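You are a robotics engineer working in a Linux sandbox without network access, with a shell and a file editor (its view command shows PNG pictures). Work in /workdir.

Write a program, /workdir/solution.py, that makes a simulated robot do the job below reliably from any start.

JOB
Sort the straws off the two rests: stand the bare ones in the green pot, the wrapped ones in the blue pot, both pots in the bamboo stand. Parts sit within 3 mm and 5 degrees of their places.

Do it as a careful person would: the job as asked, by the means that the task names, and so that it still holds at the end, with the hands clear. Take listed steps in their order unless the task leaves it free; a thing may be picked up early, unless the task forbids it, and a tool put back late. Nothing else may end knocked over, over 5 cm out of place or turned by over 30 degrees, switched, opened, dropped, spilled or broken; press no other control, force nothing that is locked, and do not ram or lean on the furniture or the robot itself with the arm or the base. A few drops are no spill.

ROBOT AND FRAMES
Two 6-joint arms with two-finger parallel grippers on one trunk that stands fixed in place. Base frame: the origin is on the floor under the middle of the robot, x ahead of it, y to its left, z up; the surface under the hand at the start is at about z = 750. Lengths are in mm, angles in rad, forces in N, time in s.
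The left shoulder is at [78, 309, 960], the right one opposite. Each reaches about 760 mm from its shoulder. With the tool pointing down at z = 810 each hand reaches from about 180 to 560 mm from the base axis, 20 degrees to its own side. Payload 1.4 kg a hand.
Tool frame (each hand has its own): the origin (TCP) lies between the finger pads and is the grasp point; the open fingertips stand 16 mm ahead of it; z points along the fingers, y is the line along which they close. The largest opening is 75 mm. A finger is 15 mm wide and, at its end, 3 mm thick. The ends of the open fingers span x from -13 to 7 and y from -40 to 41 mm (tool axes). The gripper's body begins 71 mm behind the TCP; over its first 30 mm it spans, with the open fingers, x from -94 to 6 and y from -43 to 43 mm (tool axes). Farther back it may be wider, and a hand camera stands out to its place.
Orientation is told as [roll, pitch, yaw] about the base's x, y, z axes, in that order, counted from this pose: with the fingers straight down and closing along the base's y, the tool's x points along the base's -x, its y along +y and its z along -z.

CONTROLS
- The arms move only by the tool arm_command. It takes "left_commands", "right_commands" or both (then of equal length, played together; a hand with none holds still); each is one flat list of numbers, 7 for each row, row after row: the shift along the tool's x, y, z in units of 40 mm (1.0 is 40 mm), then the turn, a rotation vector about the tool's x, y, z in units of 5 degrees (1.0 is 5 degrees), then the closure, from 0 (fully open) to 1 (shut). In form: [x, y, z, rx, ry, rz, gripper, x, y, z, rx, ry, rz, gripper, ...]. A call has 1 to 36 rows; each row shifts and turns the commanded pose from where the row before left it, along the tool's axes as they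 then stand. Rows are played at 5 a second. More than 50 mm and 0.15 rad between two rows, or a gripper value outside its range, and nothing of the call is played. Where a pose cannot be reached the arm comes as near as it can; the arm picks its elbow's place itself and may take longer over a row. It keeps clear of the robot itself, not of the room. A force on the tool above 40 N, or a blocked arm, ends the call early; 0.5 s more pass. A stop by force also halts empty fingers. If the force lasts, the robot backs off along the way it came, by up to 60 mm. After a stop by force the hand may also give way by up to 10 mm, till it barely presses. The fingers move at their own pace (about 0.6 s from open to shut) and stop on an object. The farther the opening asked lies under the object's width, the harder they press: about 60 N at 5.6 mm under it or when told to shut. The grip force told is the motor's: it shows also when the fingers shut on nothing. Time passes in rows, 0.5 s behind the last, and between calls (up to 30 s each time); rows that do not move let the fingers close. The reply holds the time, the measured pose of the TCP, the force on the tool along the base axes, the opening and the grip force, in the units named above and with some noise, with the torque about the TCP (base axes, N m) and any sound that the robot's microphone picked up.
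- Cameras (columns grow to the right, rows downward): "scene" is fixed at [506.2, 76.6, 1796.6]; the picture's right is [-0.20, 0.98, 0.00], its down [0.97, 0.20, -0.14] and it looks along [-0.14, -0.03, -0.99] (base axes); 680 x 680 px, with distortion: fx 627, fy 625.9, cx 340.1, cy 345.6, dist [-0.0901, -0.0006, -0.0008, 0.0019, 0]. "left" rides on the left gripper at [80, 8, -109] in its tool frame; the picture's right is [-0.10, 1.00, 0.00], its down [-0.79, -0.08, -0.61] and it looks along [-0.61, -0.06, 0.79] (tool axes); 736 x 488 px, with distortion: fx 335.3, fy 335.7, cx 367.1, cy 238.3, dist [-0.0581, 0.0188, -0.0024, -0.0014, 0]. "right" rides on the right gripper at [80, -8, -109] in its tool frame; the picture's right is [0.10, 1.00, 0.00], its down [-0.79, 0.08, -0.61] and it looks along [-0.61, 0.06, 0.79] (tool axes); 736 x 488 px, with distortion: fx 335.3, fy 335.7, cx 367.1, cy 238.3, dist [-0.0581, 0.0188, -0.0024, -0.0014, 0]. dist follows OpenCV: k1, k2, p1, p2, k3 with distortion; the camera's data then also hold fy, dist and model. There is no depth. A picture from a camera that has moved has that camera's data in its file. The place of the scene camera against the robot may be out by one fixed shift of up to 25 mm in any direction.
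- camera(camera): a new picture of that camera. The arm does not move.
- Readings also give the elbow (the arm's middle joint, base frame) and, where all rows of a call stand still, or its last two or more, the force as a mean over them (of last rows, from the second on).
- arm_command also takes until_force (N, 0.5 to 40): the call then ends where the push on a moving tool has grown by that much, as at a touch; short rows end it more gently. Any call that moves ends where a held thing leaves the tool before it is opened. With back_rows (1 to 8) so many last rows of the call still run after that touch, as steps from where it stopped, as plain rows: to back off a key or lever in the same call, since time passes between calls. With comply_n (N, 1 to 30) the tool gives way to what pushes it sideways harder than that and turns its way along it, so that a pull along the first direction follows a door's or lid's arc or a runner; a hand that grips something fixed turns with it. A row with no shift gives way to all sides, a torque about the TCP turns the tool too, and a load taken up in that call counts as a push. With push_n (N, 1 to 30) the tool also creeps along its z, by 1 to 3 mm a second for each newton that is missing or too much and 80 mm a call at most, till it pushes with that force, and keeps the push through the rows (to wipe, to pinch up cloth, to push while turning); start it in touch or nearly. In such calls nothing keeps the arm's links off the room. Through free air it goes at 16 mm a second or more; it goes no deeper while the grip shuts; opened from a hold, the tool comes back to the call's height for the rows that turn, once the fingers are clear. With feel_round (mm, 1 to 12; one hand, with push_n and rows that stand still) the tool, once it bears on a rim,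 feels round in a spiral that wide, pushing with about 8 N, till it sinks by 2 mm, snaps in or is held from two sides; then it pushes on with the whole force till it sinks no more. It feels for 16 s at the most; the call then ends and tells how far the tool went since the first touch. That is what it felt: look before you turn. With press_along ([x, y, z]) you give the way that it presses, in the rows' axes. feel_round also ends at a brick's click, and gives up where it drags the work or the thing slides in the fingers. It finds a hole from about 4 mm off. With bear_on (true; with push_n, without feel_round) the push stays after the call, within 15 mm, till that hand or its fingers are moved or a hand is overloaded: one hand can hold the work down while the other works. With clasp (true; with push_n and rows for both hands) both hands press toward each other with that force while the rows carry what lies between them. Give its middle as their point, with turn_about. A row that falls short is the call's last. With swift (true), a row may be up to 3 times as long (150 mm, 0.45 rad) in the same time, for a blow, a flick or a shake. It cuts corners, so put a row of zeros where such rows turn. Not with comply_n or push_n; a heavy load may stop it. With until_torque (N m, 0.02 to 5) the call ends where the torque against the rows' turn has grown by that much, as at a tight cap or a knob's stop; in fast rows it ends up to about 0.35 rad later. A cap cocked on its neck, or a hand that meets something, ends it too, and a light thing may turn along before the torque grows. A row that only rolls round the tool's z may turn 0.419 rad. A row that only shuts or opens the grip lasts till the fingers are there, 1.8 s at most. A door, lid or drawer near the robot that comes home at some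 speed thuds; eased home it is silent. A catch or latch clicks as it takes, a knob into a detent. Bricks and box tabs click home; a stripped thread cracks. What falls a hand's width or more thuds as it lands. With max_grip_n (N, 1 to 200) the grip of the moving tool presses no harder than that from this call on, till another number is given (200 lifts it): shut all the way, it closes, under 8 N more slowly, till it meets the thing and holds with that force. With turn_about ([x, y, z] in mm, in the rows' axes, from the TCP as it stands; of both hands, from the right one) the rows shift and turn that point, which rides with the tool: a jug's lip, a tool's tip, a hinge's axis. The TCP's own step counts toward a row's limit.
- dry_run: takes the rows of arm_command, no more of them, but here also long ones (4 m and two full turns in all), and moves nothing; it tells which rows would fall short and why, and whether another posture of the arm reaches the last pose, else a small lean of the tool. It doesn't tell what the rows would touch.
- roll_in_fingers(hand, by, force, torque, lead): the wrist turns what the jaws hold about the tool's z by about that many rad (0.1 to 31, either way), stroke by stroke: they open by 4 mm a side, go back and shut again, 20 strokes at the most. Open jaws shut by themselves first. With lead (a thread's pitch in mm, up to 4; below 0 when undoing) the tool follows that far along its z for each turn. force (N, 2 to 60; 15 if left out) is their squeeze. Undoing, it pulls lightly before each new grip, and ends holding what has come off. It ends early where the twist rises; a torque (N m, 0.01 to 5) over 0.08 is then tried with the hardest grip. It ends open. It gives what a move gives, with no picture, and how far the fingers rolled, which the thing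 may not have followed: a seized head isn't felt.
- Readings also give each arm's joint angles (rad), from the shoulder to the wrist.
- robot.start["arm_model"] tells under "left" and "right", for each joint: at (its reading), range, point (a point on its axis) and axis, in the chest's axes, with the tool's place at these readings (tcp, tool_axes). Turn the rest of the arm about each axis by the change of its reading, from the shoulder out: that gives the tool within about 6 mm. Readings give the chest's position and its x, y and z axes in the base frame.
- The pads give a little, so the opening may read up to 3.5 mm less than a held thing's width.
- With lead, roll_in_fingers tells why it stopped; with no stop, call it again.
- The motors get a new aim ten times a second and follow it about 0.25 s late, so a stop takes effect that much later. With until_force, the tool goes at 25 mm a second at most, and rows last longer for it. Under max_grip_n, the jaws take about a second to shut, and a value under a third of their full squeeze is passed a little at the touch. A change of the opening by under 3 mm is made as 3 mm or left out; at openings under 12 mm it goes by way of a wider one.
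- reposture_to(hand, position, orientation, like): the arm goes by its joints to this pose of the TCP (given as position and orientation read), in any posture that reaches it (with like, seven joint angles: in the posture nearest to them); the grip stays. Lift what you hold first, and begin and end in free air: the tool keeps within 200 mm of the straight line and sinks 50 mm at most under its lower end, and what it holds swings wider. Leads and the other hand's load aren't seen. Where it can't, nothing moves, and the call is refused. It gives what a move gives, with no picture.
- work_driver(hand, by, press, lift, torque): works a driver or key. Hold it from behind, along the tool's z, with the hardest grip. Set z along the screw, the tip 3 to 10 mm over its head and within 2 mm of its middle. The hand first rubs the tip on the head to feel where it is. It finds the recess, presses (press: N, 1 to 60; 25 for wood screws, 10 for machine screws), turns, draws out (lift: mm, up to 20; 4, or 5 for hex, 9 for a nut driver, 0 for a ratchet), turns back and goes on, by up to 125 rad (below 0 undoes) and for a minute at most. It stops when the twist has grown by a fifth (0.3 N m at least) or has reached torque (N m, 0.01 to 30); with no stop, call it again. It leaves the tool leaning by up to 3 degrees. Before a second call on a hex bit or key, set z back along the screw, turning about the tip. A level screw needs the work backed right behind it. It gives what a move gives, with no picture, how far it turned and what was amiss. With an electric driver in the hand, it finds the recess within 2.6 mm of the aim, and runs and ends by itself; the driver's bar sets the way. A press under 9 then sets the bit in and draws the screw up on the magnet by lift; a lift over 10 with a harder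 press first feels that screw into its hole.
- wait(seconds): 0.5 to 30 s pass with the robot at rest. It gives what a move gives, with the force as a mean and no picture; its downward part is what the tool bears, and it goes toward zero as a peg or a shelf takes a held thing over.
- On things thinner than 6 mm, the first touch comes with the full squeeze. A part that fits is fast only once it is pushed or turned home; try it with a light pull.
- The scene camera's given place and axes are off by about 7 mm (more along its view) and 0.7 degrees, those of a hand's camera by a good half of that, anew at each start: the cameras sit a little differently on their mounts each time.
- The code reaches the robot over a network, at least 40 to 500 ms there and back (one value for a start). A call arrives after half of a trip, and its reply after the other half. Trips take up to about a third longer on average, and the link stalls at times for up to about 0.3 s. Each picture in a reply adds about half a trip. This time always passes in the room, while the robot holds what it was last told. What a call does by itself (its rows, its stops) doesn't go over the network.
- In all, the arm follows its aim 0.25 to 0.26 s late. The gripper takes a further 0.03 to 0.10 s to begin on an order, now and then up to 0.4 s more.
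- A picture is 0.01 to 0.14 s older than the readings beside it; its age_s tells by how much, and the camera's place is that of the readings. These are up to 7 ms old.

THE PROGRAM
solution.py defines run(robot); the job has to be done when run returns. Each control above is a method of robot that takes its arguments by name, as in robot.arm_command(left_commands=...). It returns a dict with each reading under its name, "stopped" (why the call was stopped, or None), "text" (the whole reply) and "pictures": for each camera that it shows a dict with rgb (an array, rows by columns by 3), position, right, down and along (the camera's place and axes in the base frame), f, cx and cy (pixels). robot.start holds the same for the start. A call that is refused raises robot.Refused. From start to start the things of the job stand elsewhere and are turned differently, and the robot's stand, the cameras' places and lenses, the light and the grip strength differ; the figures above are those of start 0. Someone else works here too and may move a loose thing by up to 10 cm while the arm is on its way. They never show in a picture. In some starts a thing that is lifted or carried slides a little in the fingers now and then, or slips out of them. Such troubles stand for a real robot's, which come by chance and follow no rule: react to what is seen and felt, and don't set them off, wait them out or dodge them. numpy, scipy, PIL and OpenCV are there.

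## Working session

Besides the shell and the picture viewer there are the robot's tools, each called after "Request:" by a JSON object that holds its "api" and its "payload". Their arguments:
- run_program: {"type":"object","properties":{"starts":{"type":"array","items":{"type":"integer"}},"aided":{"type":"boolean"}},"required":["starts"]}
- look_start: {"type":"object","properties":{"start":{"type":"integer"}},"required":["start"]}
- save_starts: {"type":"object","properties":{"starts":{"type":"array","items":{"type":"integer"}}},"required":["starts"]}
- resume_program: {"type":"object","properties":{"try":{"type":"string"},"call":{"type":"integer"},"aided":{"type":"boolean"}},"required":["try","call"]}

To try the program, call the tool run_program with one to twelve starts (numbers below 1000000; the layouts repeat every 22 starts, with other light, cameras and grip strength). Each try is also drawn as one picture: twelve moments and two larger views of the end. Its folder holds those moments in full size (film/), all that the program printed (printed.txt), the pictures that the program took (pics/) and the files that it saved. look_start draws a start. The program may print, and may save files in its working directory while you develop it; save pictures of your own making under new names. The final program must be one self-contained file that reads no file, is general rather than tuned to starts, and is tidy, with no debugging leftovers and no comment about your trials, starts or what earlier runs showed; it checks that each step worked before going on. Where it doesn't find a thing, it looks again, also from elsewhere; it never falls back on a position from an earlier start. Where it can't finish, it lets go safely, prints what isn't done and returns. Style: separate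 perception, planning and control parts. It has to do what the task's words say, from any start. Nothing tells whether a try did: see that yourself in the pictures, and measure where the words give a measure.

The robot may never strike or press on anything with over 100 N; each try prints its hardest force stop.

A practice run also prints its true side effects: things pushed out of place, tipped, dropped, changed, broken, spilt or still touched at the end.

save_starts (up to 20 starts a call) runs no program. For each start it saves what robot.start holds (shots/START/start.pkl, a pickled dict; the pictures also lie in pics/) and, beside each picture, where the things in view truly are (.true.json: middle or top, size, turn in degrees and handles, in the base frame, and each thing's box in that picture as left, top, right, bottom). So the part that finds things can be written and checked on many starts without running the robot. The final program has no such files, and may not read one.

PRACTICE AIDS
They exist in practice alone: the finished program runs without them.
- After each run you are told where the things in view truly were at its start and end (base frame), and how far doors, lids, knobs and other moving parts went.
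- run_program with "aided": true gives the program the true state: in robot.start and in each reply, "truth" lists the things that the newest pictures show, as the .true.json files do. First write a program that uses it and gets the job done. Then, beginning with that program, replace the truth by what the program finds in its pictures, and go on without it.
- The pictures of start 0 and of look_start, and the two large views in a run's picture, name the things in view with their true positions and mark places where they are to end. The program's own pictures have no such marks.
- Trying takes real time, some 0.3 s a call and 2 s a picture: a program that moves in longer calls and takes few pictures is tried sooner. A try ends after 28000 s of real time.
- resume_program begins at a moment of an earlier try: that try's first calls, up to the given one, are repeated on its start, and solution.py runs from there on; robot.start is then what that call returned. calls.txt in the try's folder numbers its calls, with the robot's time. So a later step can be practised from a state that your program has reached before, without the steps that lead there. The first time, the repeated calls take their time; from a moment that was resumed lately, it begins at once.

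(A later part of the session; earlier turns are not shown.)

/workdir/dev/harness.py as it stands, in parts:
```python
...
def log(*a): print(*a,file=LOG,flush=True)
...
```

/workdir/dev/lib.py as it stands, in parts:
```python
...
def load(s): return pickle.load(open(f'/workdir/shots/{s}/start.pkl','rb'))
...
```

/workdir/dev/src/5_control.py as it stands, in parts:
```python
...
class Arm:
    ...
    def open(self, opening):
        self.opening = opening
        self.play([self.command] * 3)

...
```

Request:
{"api": "run_program", "payload": {"starts": [4016,4017,4018,4019,4020,4021,4022,4023,4024,4025,4036,4032]}}

```text
start 4016: the program ran to its end; ended at 1108 s after 513 calls; force stops 0; side effects: sort pot blue broken; picture: runs/058_start4016/film.png
truly, at the start (base frame, mm): green paper pot middle [587.0, -139.0, 824.0], turned 94.0 degrees; bare straw middle [411.0, 187.0, 771.0], turned -88.0 degrees; bare straw middle [402.0, 280.0, 771.0], turned -88.0 degrees; bare straw middle [457.0, -310.0, 771.0], turned -93.0 degrees; bare straw middle [451.0, -403.0, 771.0], turned -93.0 degrees; bare straw middle [402.0, 125.0, 771.0], turned -88.0 degrees; bare straw middle [465.0, -342.0, 771.0], turned -93.0 degrees; bare straw middle [396.0, 217.0, 771.0], turned -88.0 degrees; blue paper pot middle [491.0, -22.0, 824.0], turned -98.0 degrees; sleeved straw middle [408.0, 249.0, 772.0], turned -88.0 degrees; sleeved straw middle [465.0, -435.0, 772.0], turned -93.0 degrees; sleeved straw middle [404.0, 156.0, 772.0], turned -88.0 degrees; sleeved straw middle [473.0, -280.0, 772.0], turned -93.0 degrees; sleeved straw middle [463.0, -373.0, 772.0], turned -93.0 degrees; bamboo stand middle [345.0, -80.0, 765.0], turned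 -90.0 degrees; straw rest middle [404.0, 202.0, 761.0], turned -88.0 degrees
truly, at the end (base frame, mm): green paper pot middle [319.0, -151.0, 832.0], turned 144.0 degrees; bare straw middle [336.0, -148.0, 857.0], turned -37.0 degrees; bare straw middle [345.0, -148.0, 861.0], turned -47.0 degrees; bare straw middle [316.0, -129.0, 860.0], turned -29.0 degrees; bare straw middle [328.0, -139.0, 859.0], turned -17.0 degrees; bare straw middle [316.0, -172.0, 858.0], turned -37.0 degrees; bare straw middle [323.0, -135.0, 857.0], turned -10.0 degrees; bare straw middle [331.0, -131.0, 859.0], turned -66.0 degrees; blue paper pot middle [503.0, -21.0, 781.0], turned -91.0 degrees; sleeved straw middle [550.0, -35.0, 759.0], turned 91.0 degrees; sleeved straw middle [547.0, -13.0, 757.0], turned 89.0 degrees; sleeved straw middle [547.0, -17.0, 763.0], turned 91.0 degrees; sleeved straw middle [548.0, -28.0, 756.0], turned -90.0 degrees; sleeved straw middle [548.0, -20.0, 756.0], turned -89.0 degrees; straw rest middle [461.0, -357.0, 761.0], turned -93.0 degrees
Trouble: the stand is not where it was
Trouble: the blue pot cannot be found
Trouble: the blue pot is not where it was
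Trouble: the blue pot is not where it was
Trouble: the right arm has no free way
Trouble: the blue pot is not where it was
Trouble: the blue pot is not where it was
Not done: the blue pot is not in the stand; something was heard to crack.

start 4017: the program ran to its end; ended at 862 s after 424 calls; force stops 0; side effects: none; picture: runs/058_start4017/film.png
truly, at the start (base frame, mm): green paper pot middle [704.0, -136.0, 824.0], turned -8.0 degrees; bare straw middle [529.0, 234.0, 771.0], turned -90.0 degrees; bare straw middle [523.0, 327.0, 771.0], turned -90.0 degrees; bare straw middle [543.0, -290.0, 771.0], turned -100.0 degrees; bare straw middle [528.0, -382.0, 771.0], turned -100.0 degrees; bare straw middle [518.0, 172.0, 771.0], turned -90.0 degrees; bare straw middle [548.0, -322.0, 771.0], turned -100.0 degrees; bare straw middle [515.0, 265.0, 771.0], turned -90.0 degrees; blue paper pot middle [692.0, 9.0, 824.0], turned 85.0 degrees; sleeved straw middle [528.0, 296.0, 772.0], turned -90.0 degrees; sleeved straw middle [537.0, -415.0, 772.0], turned -100.0 degrees; sleeved straw middle [521.0, 203.0, 772.0], turned -90.0 degrees; sleeved straw middle [563.0, -262.0, 772.0], turned -100.0 degrees; sleeved straw middle [543.0, -353.0, 772.0], turned -100.0 degrees; straw rest middle [523.0, 250.0, 761.0], turned -90.0 degrees; straw rest middle [543.0, -337.0, 761.0], turned -100.0 degrees
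truly, at the end (base frame, mm): green paper pot middle [495.0, -93.0, 832.0], turned -12.0 degrees; bare straw middle [506.0, -109.0, 858.0], turned -125.0 degrees; bare straw middle [518.0, -92.0, 860.0], turned -131.0 degrees; bare straw middle [490.0, -111.0, 858.0], turned -102.0 degrees; bare straw middle [499.0, -74.0, 857.0], turned -102.0 degrees; bare straw middle [497.0, -106.0, 856.0], turned -137.0 degrees; bare straw middle [509.0, -79.0, 858.0], turned -80.0 degrees; bare straw middle [514.0, -100.0, 859.0], turned -119.0 degrees; blue paper pot middle [495.0, 31.0, 832.0], turned 104.0 degrees; sleeved straw middle [481.0, 14.0, 868.0], turned -101.0 degrees; sleeved straw middle [484.0, 48.0, 866.0], turned -57.0 degrees; sleeved straw middle [480.0, 41.0, 865.0], turned -91.0 degrees; sleeved straw middle [474.0, 24.0, 867.0], turned -47.0 degrees; sleeved straw middle [508.0, 12.0, 868.0], turned -79.0 degrees
Done.

start 4018: the program ran to its end; ended at 749 s after 379 calls; force stops 0; side effects: none; picture: runs/058_start4018/film.png
truly, at the start (base frame, mm): green paper pot middle [643.0, -100.0, 824.0], turned -30.0 degrees; bare straw middle [478.0, 282.0, 771.0], turned -85.0 degrees; bare straw middle [463.0, 374.0, 771.0], turned -85.0 degrees; bare straw middle [470.0, -249.0, 771.0], turned -102.0 degrees; bare straw middle [450.0, -340.0, 771.0], turned -102.0 degrees; bare straw middle [473.0, 219.0, 771.0], turned -85.0 degrees; bare straw middle [473.0, -281.0, 771.0], turned -102.0 degrees; bare straw middle [461.0, 311.0, 771.0], turned -85.0 degrees; blue paper pot middle [621.0, 52.0, 824.0], turned 13.0 degrees; sleeved straw middle [471.0, 343.0, 772.0], turned -85.0 degrees; sleeved straw middle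 [458.0, -373.0, 772.0], turned -102.0 degrees; sleeved straw middle [473.0, 250.0, 772.0], turned -85.0 degrees; sleeved straw middle [491.0, -221.0, 772.0], turned -102.0 degrees; sleeved straw middle [467.0, -311.0, 772.0], turned -102.0 degrees; bamboo stand middle [445.0, 20.0, 765.0], turned -90.0 degrees; straw rest middle [470.0, 297.0, 761.0], turned -85.0 degrees
truly, at the end (base frame, mm): green paper pot middle [445.0, -42.0, 832.0], turned 10.0 degrees; bare straw middle [463.0, -34.0, 858.0], turned -35.0 degrees; bare straw middle [455.0, -20.0, 861.0], turned -31.0 degrees; bare straw middle [458.0, -44.0, 856.0], turned -90.0 degrees; bare straw middle [465.0, -41.0, 857.0], turned -24.0 degrees; bare straw middle [460.0, -27.0, 859.0], turned -86.0 degrees; blue paper pot middle [445.0, 81.0, 832.0], turned 18.0 degrees; sleeved straw middle [466.0, 85.0, 867.0], turned -120.0 degrees; sleeved straw middle [445.0, 105.0, 868.0], turned -48.0 degrees; sleeved straw middle [467.0, 70.0, 869.0], turned -108.0 degrees; sleeved straw middle [456.0, 94.0, 866.0], turned -52.0 degrees; sleeved straw middle [452.0, 102.0, 867.0], turned -48.0 degrees; straw rest middle [466.0, -297.0, 761.0], turned -101.0 degrees; straw rest middle [470.0, 297.0, 761.0], turned -84.0 degrees
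Done.

start 4019: the program ran to its end; ended at 799 s after 371 calls; force stops 0; side effects: none; picture: runs/058_start4019/film.png
truly, at the start (base frame, mm): green paper pot middle [647.0, -70.0, 824.0], turned -51.0 degrees; bare straw middle [489.0, 233.0, 771.0], turned -90.0 degrees; bare straw middle [484.0, 326.0, 771.0], turned -90.0 degrees; bare straw middle [446.0, -270.0, 771.0], turned -93.0 degrees; bare straw middle [441.0, -363.0, 771.0], turned -93.0 degrees; bare straw middle [478.0, 171.0, 771.0], turned -90.0 degrees; bare straw middle [454.0, -302.0, 771.0], turned -93.0 degrees; bare straw middle [475.0, 264.0, 771.0], turned -90.0 degrees; blue paper pot middle [670.0, 71.0, 824.0], turned 2.0 degrees; sleeved straw middle [489.0, 295.0, 772.0], turned -90.0 degrees; sleeved straw middle [454.0, -395.0, 772.0], turned -93.0 degrees; sleeved straw middle [481.0, 202.0, 772.0], turned -90.0 degrees; sleeved straw middle [462.0, -240.0, 772.0], turned -93.0 degrees; sleeved straw middle [453.0, -333.0, 772.0], turned -93.0 degrees; straw rest middle [451.0, -317.0, 761.0], turned -93.0 degrees; bamboo stand middle [445.0, -30.0, 765.0], turned -90.0 degrees
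truly, at the end (base frame, mm): green paper pot middle [443.0, -92.0, 832.0], turned -44.0 degrees; bare straw middle [457.0, -98.0, 856.0], turned -118.0 degrees; bare straw middle [452.0, -111.0, 858.0], turned -105.0 degrees; bare straw middle [455.0, -84.0, 859.0], turned -69.0 degrees; bare straw middle [462.0, -88.0, 857.0], turned -48.0 degrees; bare straw middle [456.0, -92.0, 857.0], turned -119.0 degrees; bare straw middle [460.0, -77.0, 860.0], turned -64.0 degrees; bare straw middle [458.0, -106.0, 858.0], turned -118.0 degrees; blue paper pot middle [444.0, 33.0, 832.0], turned -26.0 degrees; sleeved straw middle [457.0, 9.0, 871.0], turned -136.0 degrees; sleeved straw middle [462.0, 43.0, 866.0], turned -102.0 degrees; sleeved straw middle [462.0, 21.0, 867.0], turned -143.0 degrees; sleeved straw middle [461.0, 35.0, 866.0], turned -85.0 degrees; sleeved straw middle [456.0, 17.0, 870.0], turned -116.0 degrees; straw rest middle [450.0, -317.0, 761.0], turned -93.0 degrees
Done.

start 4020: the program ran to its end; ended at 2532 s after 900 calls; force stops 0; side effects: none; picture: runs/058_start4020/film.png
truly, at the start (base frame, mm): green paper pot middle [609.0, -40.0, 824.0], turned -1.0 degrees; bare straw middle [470.0, 243.0, 771.0], turned -91.0 degrees; bare straw middle [466.0, 336.0, 771.0], turned -91.0 degrees; bare straw middle [451.0, -177.0, 771.0], turned -92.0 degrees; bare straw middle [447.0, -270.0, 771.0], turned -92.0 degrees; bare straw middle [459.0, 181.0, 772.0], turned -91.0 degrees; bare straw middle [460.0, -208.0, 771.0], turned -92.0 degrees; bare straw middle [457.0, 274.0, 771.0], turned -91.0 degrees; blue paper pot middle [588.0, 72.0, 824.0], turned -66.0 degrees; sleeved straw middle [471.0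, 305.0, 772.0], turned -91.0 degrees; sleeved straw middle [461.0, -301.0, 772.0], turned -92.0 degrees; sleeved straw middle [462.0, 212.0, 772.0], turned -91.0 degrees; sleeved straw middle [467.0, -146.0, 772.0], turned -92.0 degrees; sleeved straw middle [459.0, -239.0, 772.0], turned -92.0 degrees; bamboo stand middle [445.0, 20.0, 765.0], turned -90.0 degrees; straw rest middle [464.0, 258.0, 761.0], turned -91.0 degrees
truly, at the end (base frame, mm): green paper pot middle [446.0, -41.0, 832.0], turned -11.0 degrees; bare straw middle [455.0, -61.0, 858.0], turned -126.0 degrees; bare straw middle [445.0, -65.0, 860.0], turned -125.0 degrees; bare straw middle [461.0, -41.0, 856.0], turned -109.0 degrees; bare straw middle [456.0, -23.0, 859.0], turned -102.0 degrees; bare straw middle [459.0, 182.0, 772.0], turned -91.0 degrees; bare straw middle [461.0, -48.0, 857.0], turned -60.0 degrees; bare straw middle [759.0, 18.0, 753.0], turned -83.0 degrees; blue paper pot middle [608.0, 83.0, 824.0], turned -65.0 degrees; sleeved straw middle [608.0, 63.0, 858.0], turned -109.0 degrees; sleeved straw middle [617.0, 98.0, 857.0], turned -76.0 degrees; sleeved straw middle [433.0, -57.0, 866.0], turned -159.0 degrees; sleeved straw middle [625.0, 96.0, 860.0], turned -62.0 degrees; sleeved straw middle [636.0, 91.0, 864.0], turned -74.0 degrees; straw rest middle [464.0, 259.0, 761.0], turned -91.0 degrees; bamboo stand middle [445.0, 20.0, 765.0], turned -90.0 degrees
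Trouble: the green pot is not where it was
Trouble: the grasp of a bare straw failed
Trouble: the grasp of a bare straw failed
Trouble: the green pot is not where it was
Trouble: the blue pot is not where it was
Trouble: the bare straw is not where it was
Trouble: the grasp of a bare straw failed
Trouble: the grasp of a bare straw failed
Trouble: the bare straw is not where it was
Trouble: the bare straw is not where it was
Trouble: the bare straw is not where it was
Trouble: the blue pot is not where it was
Trouble: the blue pot is not where it was
Trouble: a wrapped straw is out of reach
Trouble: a wrapped straw is out of reach
Trouble: a wrapped straw is out of reach
Trouble: the bare straw is not where it was
Trouble: the bare straw is not where it was
Trouble: the bare straw is not where it was
Trouble: a wrapped straw is out of reach
Trouble: there is no way for the green pot
Trouble: the grasp of the blue pot failed
Trouble: the grasp of the blue pot failed
Trouble: the grasp of the blue pot failed
Trouble: the bare straw is not where it was
Trouble: a wrapped straw is out of reach
on.py", line 1871, in assume
    self.check_pots(arm)
    ~~~~~~~~~~~~~~~^^^^^
  File "solution.py", line 1842, in check_pots
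    shares = self.world.probe(self.view(name), pots) if pots else {}
                              ~~~~~~~~~^^^^^^
  File "solution.py", line 1815, in view
    return View(self.robot.camera(camera=name)["pictures"][name], self.world.cameras[name])
                ~~~~~~~~~~~~~~~~~^^^^^^^^^^^^^
  File "solution.py", line 2420, in f
    if len(s.log)>LIMIT: raise RuntimeError('call limit')
                         ^^^^^^^^^^^^^^^^^^^^^^^^^^^^^^^^
RuntimeError: call limit

start 4021: the program ran to its end; ended at 894 s after 433 calls; force stops 0; side effects: none; picture: runs/058_start4021/film.png
truly, at the start (base frame, mm): green paper pot middle [606.0, -198.0, 824.0], turned 68.0 degrees; bare straw middle [529.0, 94.0, 771.0], turned -89.0 degrees; bare straw middle [521.0, 187.0, 771.0], turned -89.0 degrees; bare straw middle [453.0, -393.0, 771.0], turned -69.0 degrees; bare straw middle [486.0, -479.0, 771.0], turned -69.0 degrees; bare straw middle [520.0, 32.0, 772.0], turned -89.0 degrees; bare straw middle [473.0, -418.0, 771.0], turned -69.0 degrees; bare straw middle [514.0, 125.0, 771.0], turned -89.0 degrees; blue paper pot middle [642.0, -85.0, 824.0], turned 3.0 degrees; sleeved straw middle [527.0, 156.0, 772.0], turned -89.0 degrees; sleeved straw middle [511.0, -503.0, 772.0], turned -69.0 degrees; sleeved straw middle [522.0, 63.0, 772.0], turned -89.0 degrees; sleeved straw middle [455.0, -358.0, 772.0], turned -69.0 degrees; sleeved straw middle [484.0, -447.0, 772.0], turned -69.0 degrees; straw rest middle [476.0, -433.0, 761.0], turned -69.0 degrees; straw rest middle [523.0, 109.0, 761.0], turned -89.0 degrees
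truly, at the end (base frame, mm): green paper pot middle [445.0, -193.0, 832.0], turned 9.0 degrees; bare straw middle [460.0, -198.0, 856.0], turned 178.0 degrees; bare straw middle [462.0, -211.0, 861.0], turned -142.0 degrees; bare straw middle [466.0, -205.0, 860.0], turned -149.0 degrees; bare straw middle [459.0, -186.0, 856.0], turned -159.0 degrees; bare straw middle [467.0, -190.0, 859.0], turned -158.0 degrees; bare straw middle [424.0, -193.0, 858.0], turned 170.0 degrees; blue paper pot middle [445.0, -68.0, 832.0], turned -8.0 degrees; sleeved straw middle [433.0, -86.0, 867.0], turned -121.0 degrees; sleeved straw middle [465.0, -69.0, 866.0], turned -101.0 degrees; sleeved straw middle [458.0, -65.0, 867.0], turned 130.0 degrees; sleeved straw middle [468.0, -81.0, 870.0], turned -100.0 degrees; sleeved straw middle [465.0, -59.0, 868.0], turned -90.0 degrees; straw rest middle [476.0, -433.0, 761.0], turned -69.0 degrees
Done.

start 4022: the program ran to its end; ended at 961 s after 499 calls; force stops 0; side effects: none; picture: runs/058_start4022/film.png
truly, at the start (base frame, mm): green paper pot middle [695.0, -161.0, 824.0], turned -153.0 degrees; bare straw middle [489.0, 180.0, 771.0], turned -91.0 degrees; bare straw middle [484.0, 273.0, 771.0], turned -91.0 degrees; bare straw middle [467.0, -321.0, 771.0], turned -95.0 degrees; bare straw middle [459.0, -414.0, 771.0], turned -95.0 degrees; bare straw middle [477.0, 118.0, 771.0], turned -91.0 degrees; bare straw middle [474.0, -353.0, 771.0], turned -95.0 degrees; bare straw middle [475.0, 211.0, 771.0], turned -91.0 degrees; blue paper pot middle [575.0, -99.0, 824.0], turned 8.0 degrees; sleeved straw middle [489.0, 242.0, 772.0], turned -91.0 degrees; sleeved straw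 middle [471.0, -446.0, 772.0], turned -95.0 degrees; sleeved straw middle [481.0, 149.0, 772.0], turned -91.0 degrees; sleeved straw middle [484.0, -292.0, 772.0], turned -95.0 degrees; sleeved straw middle [472.0, -384.0, 772.0], turned -95.0 degrees; straw rest middle [483.0, 195.0, 761.0], turned -91.0 degrees; straw rest middle [470.0, -368.0, 761.0], turned -95.0 degrees
truly, at the end (base frame, mm): green paper pot middle [445.0, -143.0, 832.0], turned -139.0 degrees; bare straw middle [459.0, -145.0, 856.0], turned -142.0 degrees; bare straw middle [459.0, -160.0, 858.0], turned -115.0 degrees; bare straw middle [466.0, -133.0, 860.0], turned -56.0 degrees; bare straw middle [458.0, -130.0, 857.0], turned -62.0 degrees; bare straw middle [455.0, -140.0, 858.0], turned -125.0 degrees; bare straw middle [452.0, -118.0, 861.0], turned -74.0 degrees; bare straw middle [459.0, -152.0, 857.0], turned -113.0 degrees; blue paper pot middle [445.0, -18.0, 832.0], turned 7.0 degrees; sleeved straw middle [465.0, -34.0, 869.0], turned -132.0 degrees; sleeved straw middle [459.0, -16.0, 868.0], turned -70.0 degrees; sleeved straw middle [466.0, -18.0, 866.0], turned -144.0 degrees; sleeved straw middle [460.0, -6.0, 866.0], turned -63.0 degrees; sleeved straw middle [459.0, -27.0, 868.0], turned -76.0 degrees; straw rest middle [470.0, -369.0, 761.0], turned -95.0 degrees
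Trouble: the right arm stopped: stopped in row 6 (right hand): the held thing left the tool; the commanded pose is now the measured one
Done.

start 4023: the program ran to its end; ended at 764 s after 375 calls; force stops 0; side effects: none; picture: runs/058_start4023/film.png
truly, at the start (base frame, mm): green paper pot middle [516.0, -145.0, 824.0], turned -170.0 degrees; bare straw middle [391.0, 180.0, 771.0], turned -90.0 degrees; bare straw middle [385.0, 273.0, 771.0], turned -90.0 degrees; bare straw middle [365.0, -348.0, 771.0], turned -76.0 degrees; bare straw middle [388.0, -438.0, 771.0], turned -76.0 degrees; bare straw middle [381.0, 118.0, 771.0], turned -90.0 degrees; bare straw middle [383.0, -375.0, 771.0], turned -76.0 degrees; bare straw middle [377.0, 211.0, 771.0], turned -90.0 degrees; blue paper pot middle [489.0, -12.0, 824.0], turned 123.0 degrees; sleeved straw middle [390.0, 242.0, 772.0], turned -90.0 degrees; sleeved straw middle [410.0, -465.0, 772.0], turned -76.0 degrees; sleeved straw middle [384.0, 149.0, 772.0], turned -90.0 degrees; sleeved straw middle [372.0, -314.0, 772.0], turned -76.0 degrees; sleeved straw middle [390.0, -405.0, 772.0], turned -76.0 degrees; bamboo stand middle [345.0, -80.0, 765.0], turned -90.0 degrees; straw rest middle [385.0, 195.0, 761.0], turned -90.0 degrees
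truly, at the end (base frame, mm): green paper pot middle [345.0, -142.0, 832.0], turned -140.0 degrees; bare straw middle [343.0, -159.0, 857.0], turned -85.0 degrees; bare straw middle [362.0, -138.0, 856.0], turned -77.0 degrees; bare straw middle [359.0, -122.0, 860.0], turned -32.0 degrees; bare straw middle [352.0, -126.0, 857.0], turned -32.0 degrees; bare straw middle [350.0, -144.0, 862.0], turned -92.0 degrees; bare straw middle [330.0, -124.0, 859.0], turned -48.0 degrees; bare straw middle [355.0, -157.0, 857.0], turned -85.0 degrees; blue paper pot middle [345.0, -17.0, 832.0], turned 102.0 degrees; sleeved straw middle [357.0, -39.0, 869.0], turned -142.0 degrees; sleeved straw middle [357.0, -7.0, 866.0], turned -75.0 degrees; sleeved straw middle [339.0, -38.0, 867.0], turned -138.0 degrees; sleeved straw middle [365.0, -30.0, 869.0], turned -84.0 degrees; sleeved straw middle [367.0, -15.0, 867.0], turned -83.0 degrees; straw rest middle [384.0, -391.0, 761.0], turned -76.0 degrees
Done.

start 4024: the program ran to its end; ended at 788 s after 390 calls; force stops 0; side effects: none; picture: runs/058_start4024/film.png
truly, at the start (base frame, mm): green paper pot middle [623.0, -221.0, 824.0], turned -164.0 degrees; bare straw middle [494.0, 133.0, 771.0], turned -85.0 degrees; bare straw middle [481.0, 225.0, 771.0], turned -85.0 degrees; bare straw middle [453.0, -403.0, 771.0], turned -99.0 degrees; bare straw middle [438.0, -494.0, 771.0], turned -99.0 degrees; bare straw middle [489.0, 70.0, 771.0], turned -85.0 degrees; bare straw middle [458.0, -435.0, 771.0], turned -99.0 degrees; bare straw middle [478.0, 163.0, 771.0], turned -85.0 degrees; blue paper pot middle [616.0, -109.0, 824.0], turned 1.0 degrees; sleeved straw middle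 [489.0, 195.0, 772.0], turned -85.0 degrees; sleeved straw middle [448.0, -527.0, 772.0], turned -99.0 degrees; sleeved straw middle [489.0, 101.0, 772.0], turned -85.0 degrees; sleeved straw middle [472.0, -374.0, 772.0], turned -99.0 degrees; sleeved straw middle [453.0, -465.0, 772.0], turned -99.0 degrees; straw rest middle [453.0, -450.0, 761.0], turned -99.0 degrees; bamboo stand middle [445.0, -130.0, 765.0], turned -90.0 degrees
truly, at the end (base frame, mm): green paper pot middle [446.0, -193.0, 832.0], turned 139.0 degrees; bare straw middle [443.0, -174.0, 857.0], turned 172.0 degrees; bare straw middle [468.0, -186.0, 860.0], turned 173.0 degrees; bare straw middle [458.0, -211.0, 859.0], turned -131.0 degrees; bare straw middle [456.0, -198.0, 858.0], turned -130.0 degrees; bare straw middle [457.0, -180.0, 857.0], turned 175.0 degrees; bare straw middle [460.0, -204.0, 858.0], turned -133.0 degrees; bare straw middle [466.0, -179.0, 860.0], turned 174.0 degrees; blue paper pot middle [445.0, -68.0, 832.0], turned -7.0 degrees; sleeved straw middle [468.0, -72.0, 869.0], turned -138.0 degrees; sleeved straw middle [464.0, -65.0, 866.0], turned -81.0 degrees; sleeved straw middle [458.0, -69.0, 867.0], turned -128.0 degrees; sleeved straw middle [471.0, -59.0, 870.0], turned -96.0 degrees; sleeved straw middle [460.0, -81.0, 866.0], turned -90.0 degrees; straw rest middle [453.0, -450.0, 761.0], turned -99.0 degrees
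Done.

start 4025: the program ran to its end; ended at 802 s after 382 calls; force stops 0; side effects: none; picture: runs/058_start4025/film.png
truly, at the start (base frame, mm): green paper pot middle [648.0, -99.0, 824.0], turned 165.0 degrees; bare straw middle [458.0, 199.0, 771.0], turned -91.0 degrees; bare straw middle [452.0, 292.0, 771.0], turned -91.0 degrees; bare straw middle [485.0, -277.0, 771.0], turned -83.0 degrees; bare straw middle [496.0, -370.0, 771.0], turned -83.0 degrees; bare straw middle [446.0, 137.0, 772.0], turned -91.0 degrees; bare straw middle [498.0, -307.0, 771.0], turned -83.0 degrees; bare straw middle [444.0, 230.0, 771.0], turned -91.0 degrees; blue paper pot middle [680.0, 35.0, 824.0], turned 110.0 degrees; sleeved straw middle [457.0, 261.0, 772.0], turned -91.0 degrees; sleeved straw middle [514.0, -399.0, 772.0], turned -83.0 degrees; sleeved straw middle [450.0, 168.0, 772.0], turned -91.0 degrees; sleeved straw middle [496.0, -245.0, 772.0], turned -83.0 degrees; sleeved straw middle [502.0, -338.0, 772.0], turned -83.0 degrees; straw rest middle [451.0, 214.0, 761.0], turned -91.0 degrees; straw rest middle [497.0, -323.0, 761.0], turned -83.0 degrees
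truly, at the end (base frame, mm): green paper pot middle [446.0, -93.0, 832.0], turned -178.0 degrees; bare straw middle [457.0, -75.0, 859.0], turned -99.0 degrees; bare straw middle [452.0, -69.0, 861.0], turned -108.0 degrees; bare straw middle [465.0, -92.0, 858.0], turned -45.0 degrees; bare straw middle [458.0, -93.0, 858.0], turned -56.0 degrees; bare straw middle [463.0, -99.0, 857.0], turned -106.0 degrees; bare straw middle [458.0, -85.0, 856.0], turned -61.0 degrees; bare straw middle [466.0, -80.0, 859.0], turned -91.0 degrees; blue paper pot middle [446.0, 32.0, 832.0], turned 96.0 degrees; sleeved straw middle [430.0, 32.0, 868.0], turned -118.0 degrees; sleeved straw middle [427.0, 22.0, 866.0], turned -96.0 degrees; sleeved straw middle [437.0, 21.0, 867.0], turned -125.0 degrees; sleeved straw middle [421.0, 30.0, 870.0], turned -108.0 degrees; sleeved straw middle [430.0, 14.0, 868.0], turned -101.0 degrees; straw rest middle [497.0, -323.0, 761.0], turned -83.0 degrees
Done.

start 4036: the program ran to its end; ended at 1086 s after 509 calls; force stops 0; side effects: none; picture: runs/058_start4036/film.png
truly, at the start (base frame, mm): green paper pot middle [630.0, -97.0, 824.0], turned -33.0 degrees; bare straw middle [541.0, 179.0, 771.0], turned -90.0 degrees; bare straw middle [535.0, 272.0, 771.0], turned -90.0 degrees; bare straw middle [557.0, -276.0, 771.0], turned -94.0 degrees; bare straw middle [551.0, -369.0, 771.0], turned -94.0 degrees; bare straw middle [531.0, 117.0, 771.0], turned -90.0 degrees; bare straw middle [565.0, -308.0, 771.0], turned -94.0 degrees; bare straw middle [527.0, 210.0, 771.0], turned -90.0 degrees; blue paper pot middle [726.0, 36.0, 824.0], turned -158.0 degrees; sleeved straw middle [541.0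, 241.0, 772.0], turned -90.0 degrees; sleeved straw middle [564.0, -401.0, 772.0], turned -94.0 degrees; sleeved straw middle [534.0, 148.0, 772.0], turned -90.0 degrees; sleeved straw middle [574.0, -246.0, 772.0], turned -94.0 degrees; sleeved straw middle [564.0, -339.0, 772.0], turned -94.0 degrees; straw rest middle [535.0, 195.0, 761.0], turned -90.0 degrees
truly, at the end (base frame, mm): green paper pot middle [495.0, -143.0, 832.0], turned -32.0 degrees; bare straw middle [478.0, -135.0, 858.0], turned -128.0 degrees; bare straw middle [504.0, -118.0, 861.0], turned -128.0 degrees; bare straw middle [512.0, -140.0, 857.0], turned -56.0 degrees; bare straw middle [511.0, -133.0, 858.0], turned -70.0 degrees; bare straw middle [511.0, -161.0, 860.0], turned -123.0 degrees; bare straw middle [502.0, -162.0, 858.0], turned -58.0 degrees; bare straw middle [503.0, -129.0, 856.0], turned -114.0 degrees; blue paper pot middle [495.0, -18.0, 832.0], turned -167.0 degrees; sleeved straw middle [479.0, 6.0, 871.0], turned -107.0 degrees; sleeved straw middle [481.0, -31.0, 866.0], turned -113.0 degrees; sleeved straw middle [508.0, -41.0, 870.0], turned -128.0 degrees; sleeved straw middle [476.0, -25.0, 866.0], turned -101.0 degrees; sleeved straw middle [467.0, -23.0, 871.0], turned -97.0 degrees
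Done.

start 4032: the program ran to its end; ended at 990 s after 500 calls; force stops 0; side effects: none; picture: runs/058_start4032/film.png
truly, at the start (base frame, mm): green paper pot middle [631.0, -262.0, 824.0], turned 39.0 degrees; bare straw middle [483.0, 135.0, 771.0], turned -92.0 degrees; bare straw middle [480.0, 228.0, 771.0], turned -92.0 degrees; bare straw middle [487.0, -415.0, 771.0], turned -71.0 degrees; bare straw middle [517.0, -503.0, 771.0], turned -71.0 degrees; bare straw middle [470.0, 73.0, 771.0], turned -92.0 degrees; bare straw middle [507.0, -441.0, 771.0], turned -71.0 degrees; bare straw middle [470.0, 167.0, 771.0], turned -92.0 degrees; blue paper pot middle [734.0, -100.0, 824.0], turned 34.0 degrees; sleeved straw middle [484.0, 197.0, 772.0], turned -92.0 degrees; sleeved straw middle [541.0, -527.0, 772.0], turned -71.0 degrees; sleeved straw middle [474.0, 104.0, 772.0], turned -92.0 degrees; sleeved straw middle [491.0, -380.0, 772.0], turned -71.0 degrees; sleeved straw middle [517.0, -470.0, 772.0], turned -71.0 degrees; straw rest middle [477.0, 151.0, 761.0], turned -92.0 degrees; straw rest middle [509.0, -456.0, 761.0], turned -71.0 degrees
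truly, at the end (base frame, mm): green paper pot middle [494.0, -193.0, 832.0], turned 40.0 degrees; bare straw middle [509.0, -204.0, 857.0], turned -162.0 degrees; bare straw middle [481.0, -213.0, 860.0], turned -159.0 degrees; bare straw middle [509.0, -178.0, 858.0], turned -108.0 degrees; bare straw middle [509.0, -191.0, 856.0], turned -64.0 degrees; bare straw middle [504.0, -209.0, 858.0], turned -157.0 degrees; bare straw middle [512.0, -184.0, 858.0], turned -95.0 degrees; bare straw middle [495.0, -215.0, 859.0], turned 180.0 degrees; blue paper pot middle [494.0, -67.0, 832.0], turned 46.0 degrees; sleeved straw middle [508.0, -68.0, 868.0], turned -110.0 degrees; sleeved straw middle [506.0, -60.0, 869.0], turned -112.0 degrees; sleeved straw middle [500.0, -45.0, 867.0], turned -124.0 degrees; sleeved straw middle [519.0, -68.0, 870.0], turned -95.0 degrees; sleeved straw middle [513.0, -57.0, 867.0], turned -88.0 degrees; straw rest middle [509.0, -457.0, 761.0], turned -71.0 degrees
Done.
```

```bash
cd /workdir; grep -v "probe" runs/058_start4016/dev.txt | awk '/^POT/{f=1} f' | cut -c1-150 | head -75
```

```text
POT 289 green pot right [ 352.7 -141.6  758. ]
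  296 right green_pot=1.00 
  298 right green_pot=1.00 
  300 right green_pot=0.98 
  squeeze 306 65.1/3.0S 65.1/3.1 65.0
  311 left stand=1.00 *green_pot=0.89 
  316 left stand=1.00 *green_pot=0.93 
  319 left stand=1.00 *green_pot=0.92 
  322 left stand=0.99 *green_pot=0.88 
  325 right green_pot=1.00 
  326 left green_pot=0.87 
  placed [ 0.1 -1.9  0.3]
POT 327 blue pot left [352.3 -16.9 758. ]
  340 left blue_pot=1.00 
  342 left blue_pot=1.00 
  344 left blue_pot=1.00 
  squeeze 349 63.0/4.1S 62.4/4.8 65.0
  353 right stand=0.12 green_pot=0.09 *blue_pot=0.41 
TROUBLE 354 the stand is not where it was
  358 right stand=0.11 rest=0.14 green_pot=0.07 *blue_pot=0.35 
TROUBLE 359 the stand is not where it was
RECOVER 359
   # 360 None ['heard: crack']
STOCK 362
  found stand [314.8 -88.3 750. ]
  found green pot [ 337.2 -148.4  780. ]
TROUBLE 392 the blue pot cannot be found
RECOVER 392
STOCK 392
  found blue pot [ 568.4 -599.1  750. ]
  cand True 0.4 [386.  50.]
  cand False 5.6 [484. -56.]
  stray 398 bare straw [484.  -56.  753.4] False 
  cand False 1.3 [468. -38.]
  stock 0 {False: 0, True: 0}
POT 398 green pot right [ 328.4 -149.2  758. ]
TROUBLE 402 the blue pot is not where it was
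RECOVER 402
STOCK 402
  found blue pot [ 571.1 -602.   750. ]
  cand True 0.0 [ 648. -656.]
  cand False 1.0 [ 376. -420.]
  stock 0 {False: 0, True: 0}
POT 409 green pot right [ 328.4 -149.2  758. ]
TROUBLE 413 the blue pot is not where it was
RECOVER 413
STOCK 413
  found blue pot [ 573.4 -603.1  750. ]
  cand True 0.0 [324. 150.]
  cand False 1.0 [ 200. -302.]
  stock 0 {False: 0, True: 0}
POT 420 green pot right [ 328.4 -149.2  758. ]
  435 right green_pot=0.46 
  437 right green_pot=0.33 
  440 right green_pot=0.29 
  squeeze 447 63.6/4.5S 63.6/5.0 65.0
  451 left stand=0.99 *green_pot=0.86 
  456 left stand=0.99 *green_pot=0.85 
  463 left stand=1.00 *green_pot=0.82 blue_pot=0.20 
  467 left stand=1.00 *green_pot=0.81 
  470 right green_pot=1.00 
  471 left green_pot=0.84 
TROUBLE 471 the right arm has no free way
RECOVER 471
STOCK 471
  found blue pot [ 571.6 -605.2  750. ]
  cand True 0.0 [ 230. -176.]
  cand False 1.0 [ 332. -250.]
  stock 0 {False: 0, True: 0}
POT 478 green pot right [ 471.2 -132.   750. ]
TROUBLE 482 the blue pot is not where it was
RECOVER 482
STOCK 482
  found blue pot [ 571.5 -606.4  750. ]
  cand True 0.0 [ 248. -190.]
```

View /workdir/runs/058_start4016/film.png

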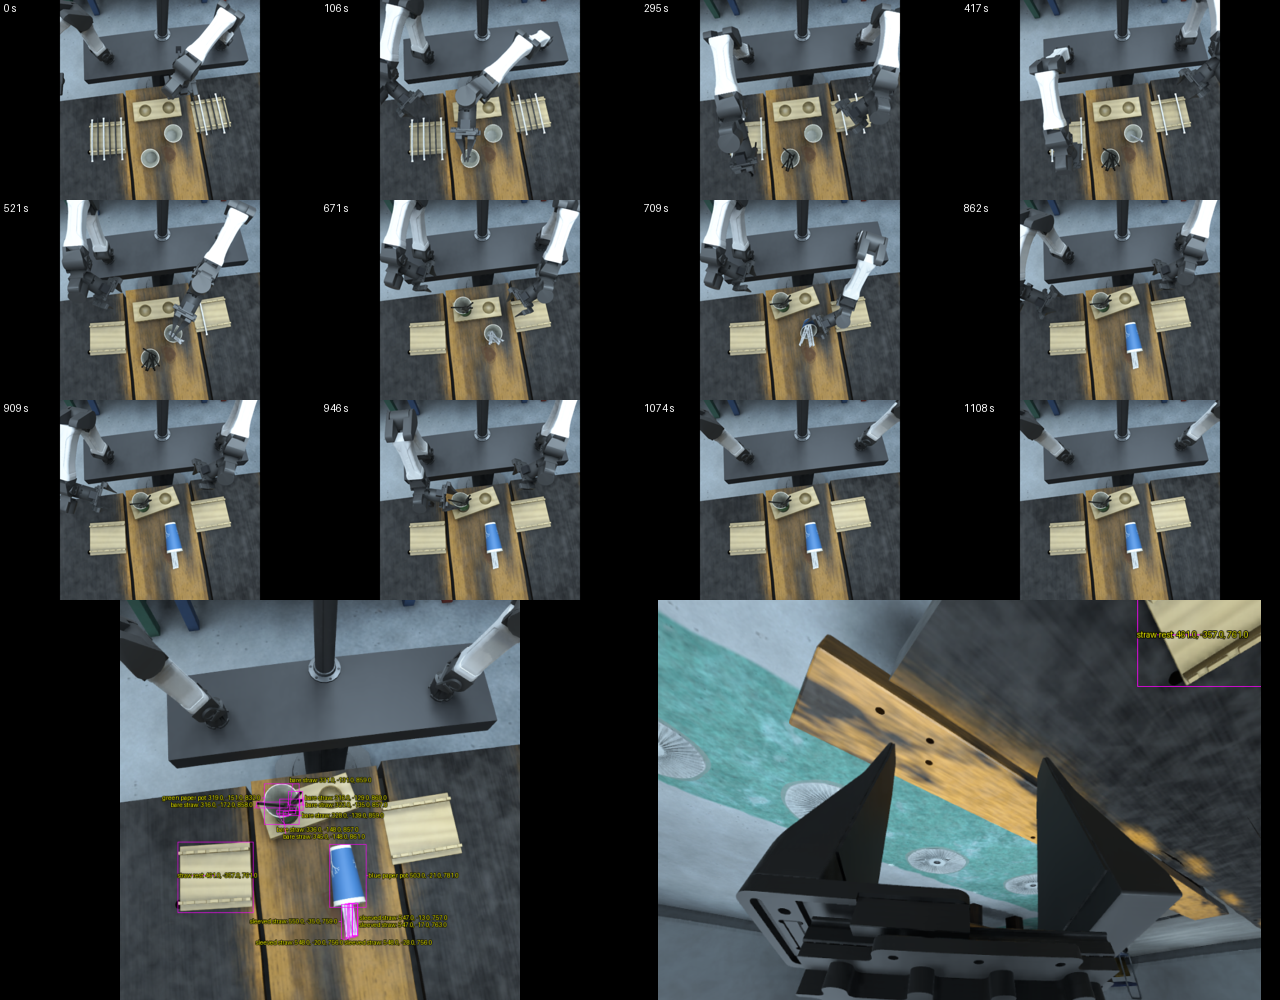

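```bash
cd /workdir/dev; cat v.py; cat > t63.py <<'EOF'
import pickle,sys,numpy as np
np.set_printoptions(precision=2,suppress=True,linewidth=200)
L=pickle.load(open('/workdir/runs/%s/log.pkl'%sys.argv[1],'rb'));h=sys.argv[2]
for i in range(int(sys.argv[3]),int(sys.argv[4])):
    r=L[i];c=r['args'].get(h+'_commands')
    print(i,r['clock'],r['call'][:3],*r['pictures'],len(c)//7 if c else '',r[h+'_position'],np.degrees(r[h+'_orientation']).round(0),r[h+'_force'],r[h+'_grip_width'],r[h+'_finger_force'],(r['stopped'] or '')[:30])
EOF
python t63.py 058_start4016 left 336 364; grep -v probe ../runs/058_start4016/dev.txt | grep -c . ; grep probe ../runs/058_start4016/dev.txt | awk '$2>325 && $2<345'
```

```text
from lib import *
run=sys.argv[1];L=loadlog(run);ims=[];sc=float(sys.argv[3])
for i in map(int,sys.argv[4:]):
    while not L[i]['pictures']: i+=1
    for c,p in L[i]['pictures'].items():
        im=p['rgb'][:,:,::-1].copy();cv2.putText(im,f'{i} {c}',(5,25),0,0.8,(0,0,255),2);ims.append(cv2.resize(im,None,fx=sc,fy=sc,interpolation=cv2.INTER_AREA))
montage(ims,'/workdir/view/a.png',int(sys.argv[2]))
170
   probe 330 scene b=0.91 g=0.87
   probe 332 scene b=0.91 g=0.87
   probe 334 scene b=0.91 g=0.87
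   probe 336 scene b=0.91 g=0.87
   probe 338 scene b=0.94 g=0.87Traceback (most recent call last):
  File "/workdir/dev/t63.py", line 6, in <module>
    print(i,r['clock'],r['call'][:3],*r['pictures'],len(c)//7 if c else '',r[h+'_position'],np.degrees(r[h+'_orientation']).round(0),r[h+'_force'],r[h+'_grip_width'],r[h+'_finger_force'],(r['stopped'] or '')[:30])
            ~^^^^^^^^^
KeyError: 'clock'
```

```bash
cd /workdir/dev; sed -i "s/    print(i,r\['clock'\]/    if 'clock' not in r: print(i,*r['pictures']);continue\n    print(i,r['clock']/" t63.py; python t63.py 058_start4016 left 336 364; python v.py 058_start4016 3 0.62 338 344 352 353 354 357 358 359 362
```

```text
336 scene
337 673.5 arm 3 [430.8, 66.1, 924.4] [  4. -63. -68.] [-3.6, 0.7, 1.3] 75.0 0.2 
338 scene
339 675.1 arm 4 [451.9, 54.4, 920.9] [  3. -69. -63.] [-1.8, 1.2, 1.5] 75.0 0.1 
340 left
341 677.2 arm 6 [460.9, 37.2, 875.7] [  3. -70. -64.] [-2.4, 1.6, 0.9] 75.0 0.0 
342 left
343 679.1 arm 5 [460.6, 33.4, 835.2] [  4. -70. -65.] [-1.1, 1.3, 1.0] 75.0 0.0 
344 left
345 681.2 arm 6 [475.9, 7.7, 837.4] [  5. -70. -66.] [-2.1, 2.0, 1.7] 75.0 0.1 
346 682.4 arm 3 [475.9, 8.6, 834.1] [  3. -70. -64.] [-1.6, 1.0, 0.7] 75.0 0.1 
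347 684.2 arm 6 [489.5, -16.8, 835.8] [  3. -70. -64.] [-1.6, 1.9, 0.8] 75.0 0.2 
348 685.2 arm 4 [490.2, -15.9, 835.8] [  2. -70. -64.] [0.3, -0.1, 1.1] 63.0 4.1 stopped in row 1 (left hand): 
349 686.7 arm 4 [487.3, -19.3, 837.9] [  3. -70. -64.] [3.3, -1.9, -2.8] 62.4 4.8 
350 689.4 arm 8 [487.8, -19.6, 882.5] [  3. -70. -64.] [-0.9, 0.6, -0.9] 63.9 6.8 
351 694.0 arm 15 [353.0, -9.6, 886.9] [  8. -71. -79.] [4.7, -0.1, -0.8] 63.6 5.0 
352 left
353 right
354 scene
355 700.5 arm 3 [352.8, -9.7, 886.9] [  8. -71. -79.] [3.1, -0.9, -1.4] 63.6 5.0 
356 704.6 arm 14 [467.0, -30.6, 856.9] [-23. -69. -51.] [-4.8, -0.1, 7.2] 64.5 9.8 
357 left
358 right
359 scene
360 711.6 arm 7 [478.1, -31.0, 840.7] [-19. -72. -54.] [-3.5, -0.9, 11.0] 64.2 8.3 
361 713.0 arm 3 [480.2, -21.2, 824.0] [-14. -69. -57.] [-1.4, 0.2, 3.5] 75.0 0.4 
362 716.6 arm 15 [462.7, 38.5, 853.3] [-11. -66. -58.] [0.9, -1.3, -1.8] 75.0 0.0 
363 723.9 arm 29 [251.0, 561.6, 1021.1] [ -0. -10.  54.] [1.6, 0.8, -2.3] 75.0 0.0 
```

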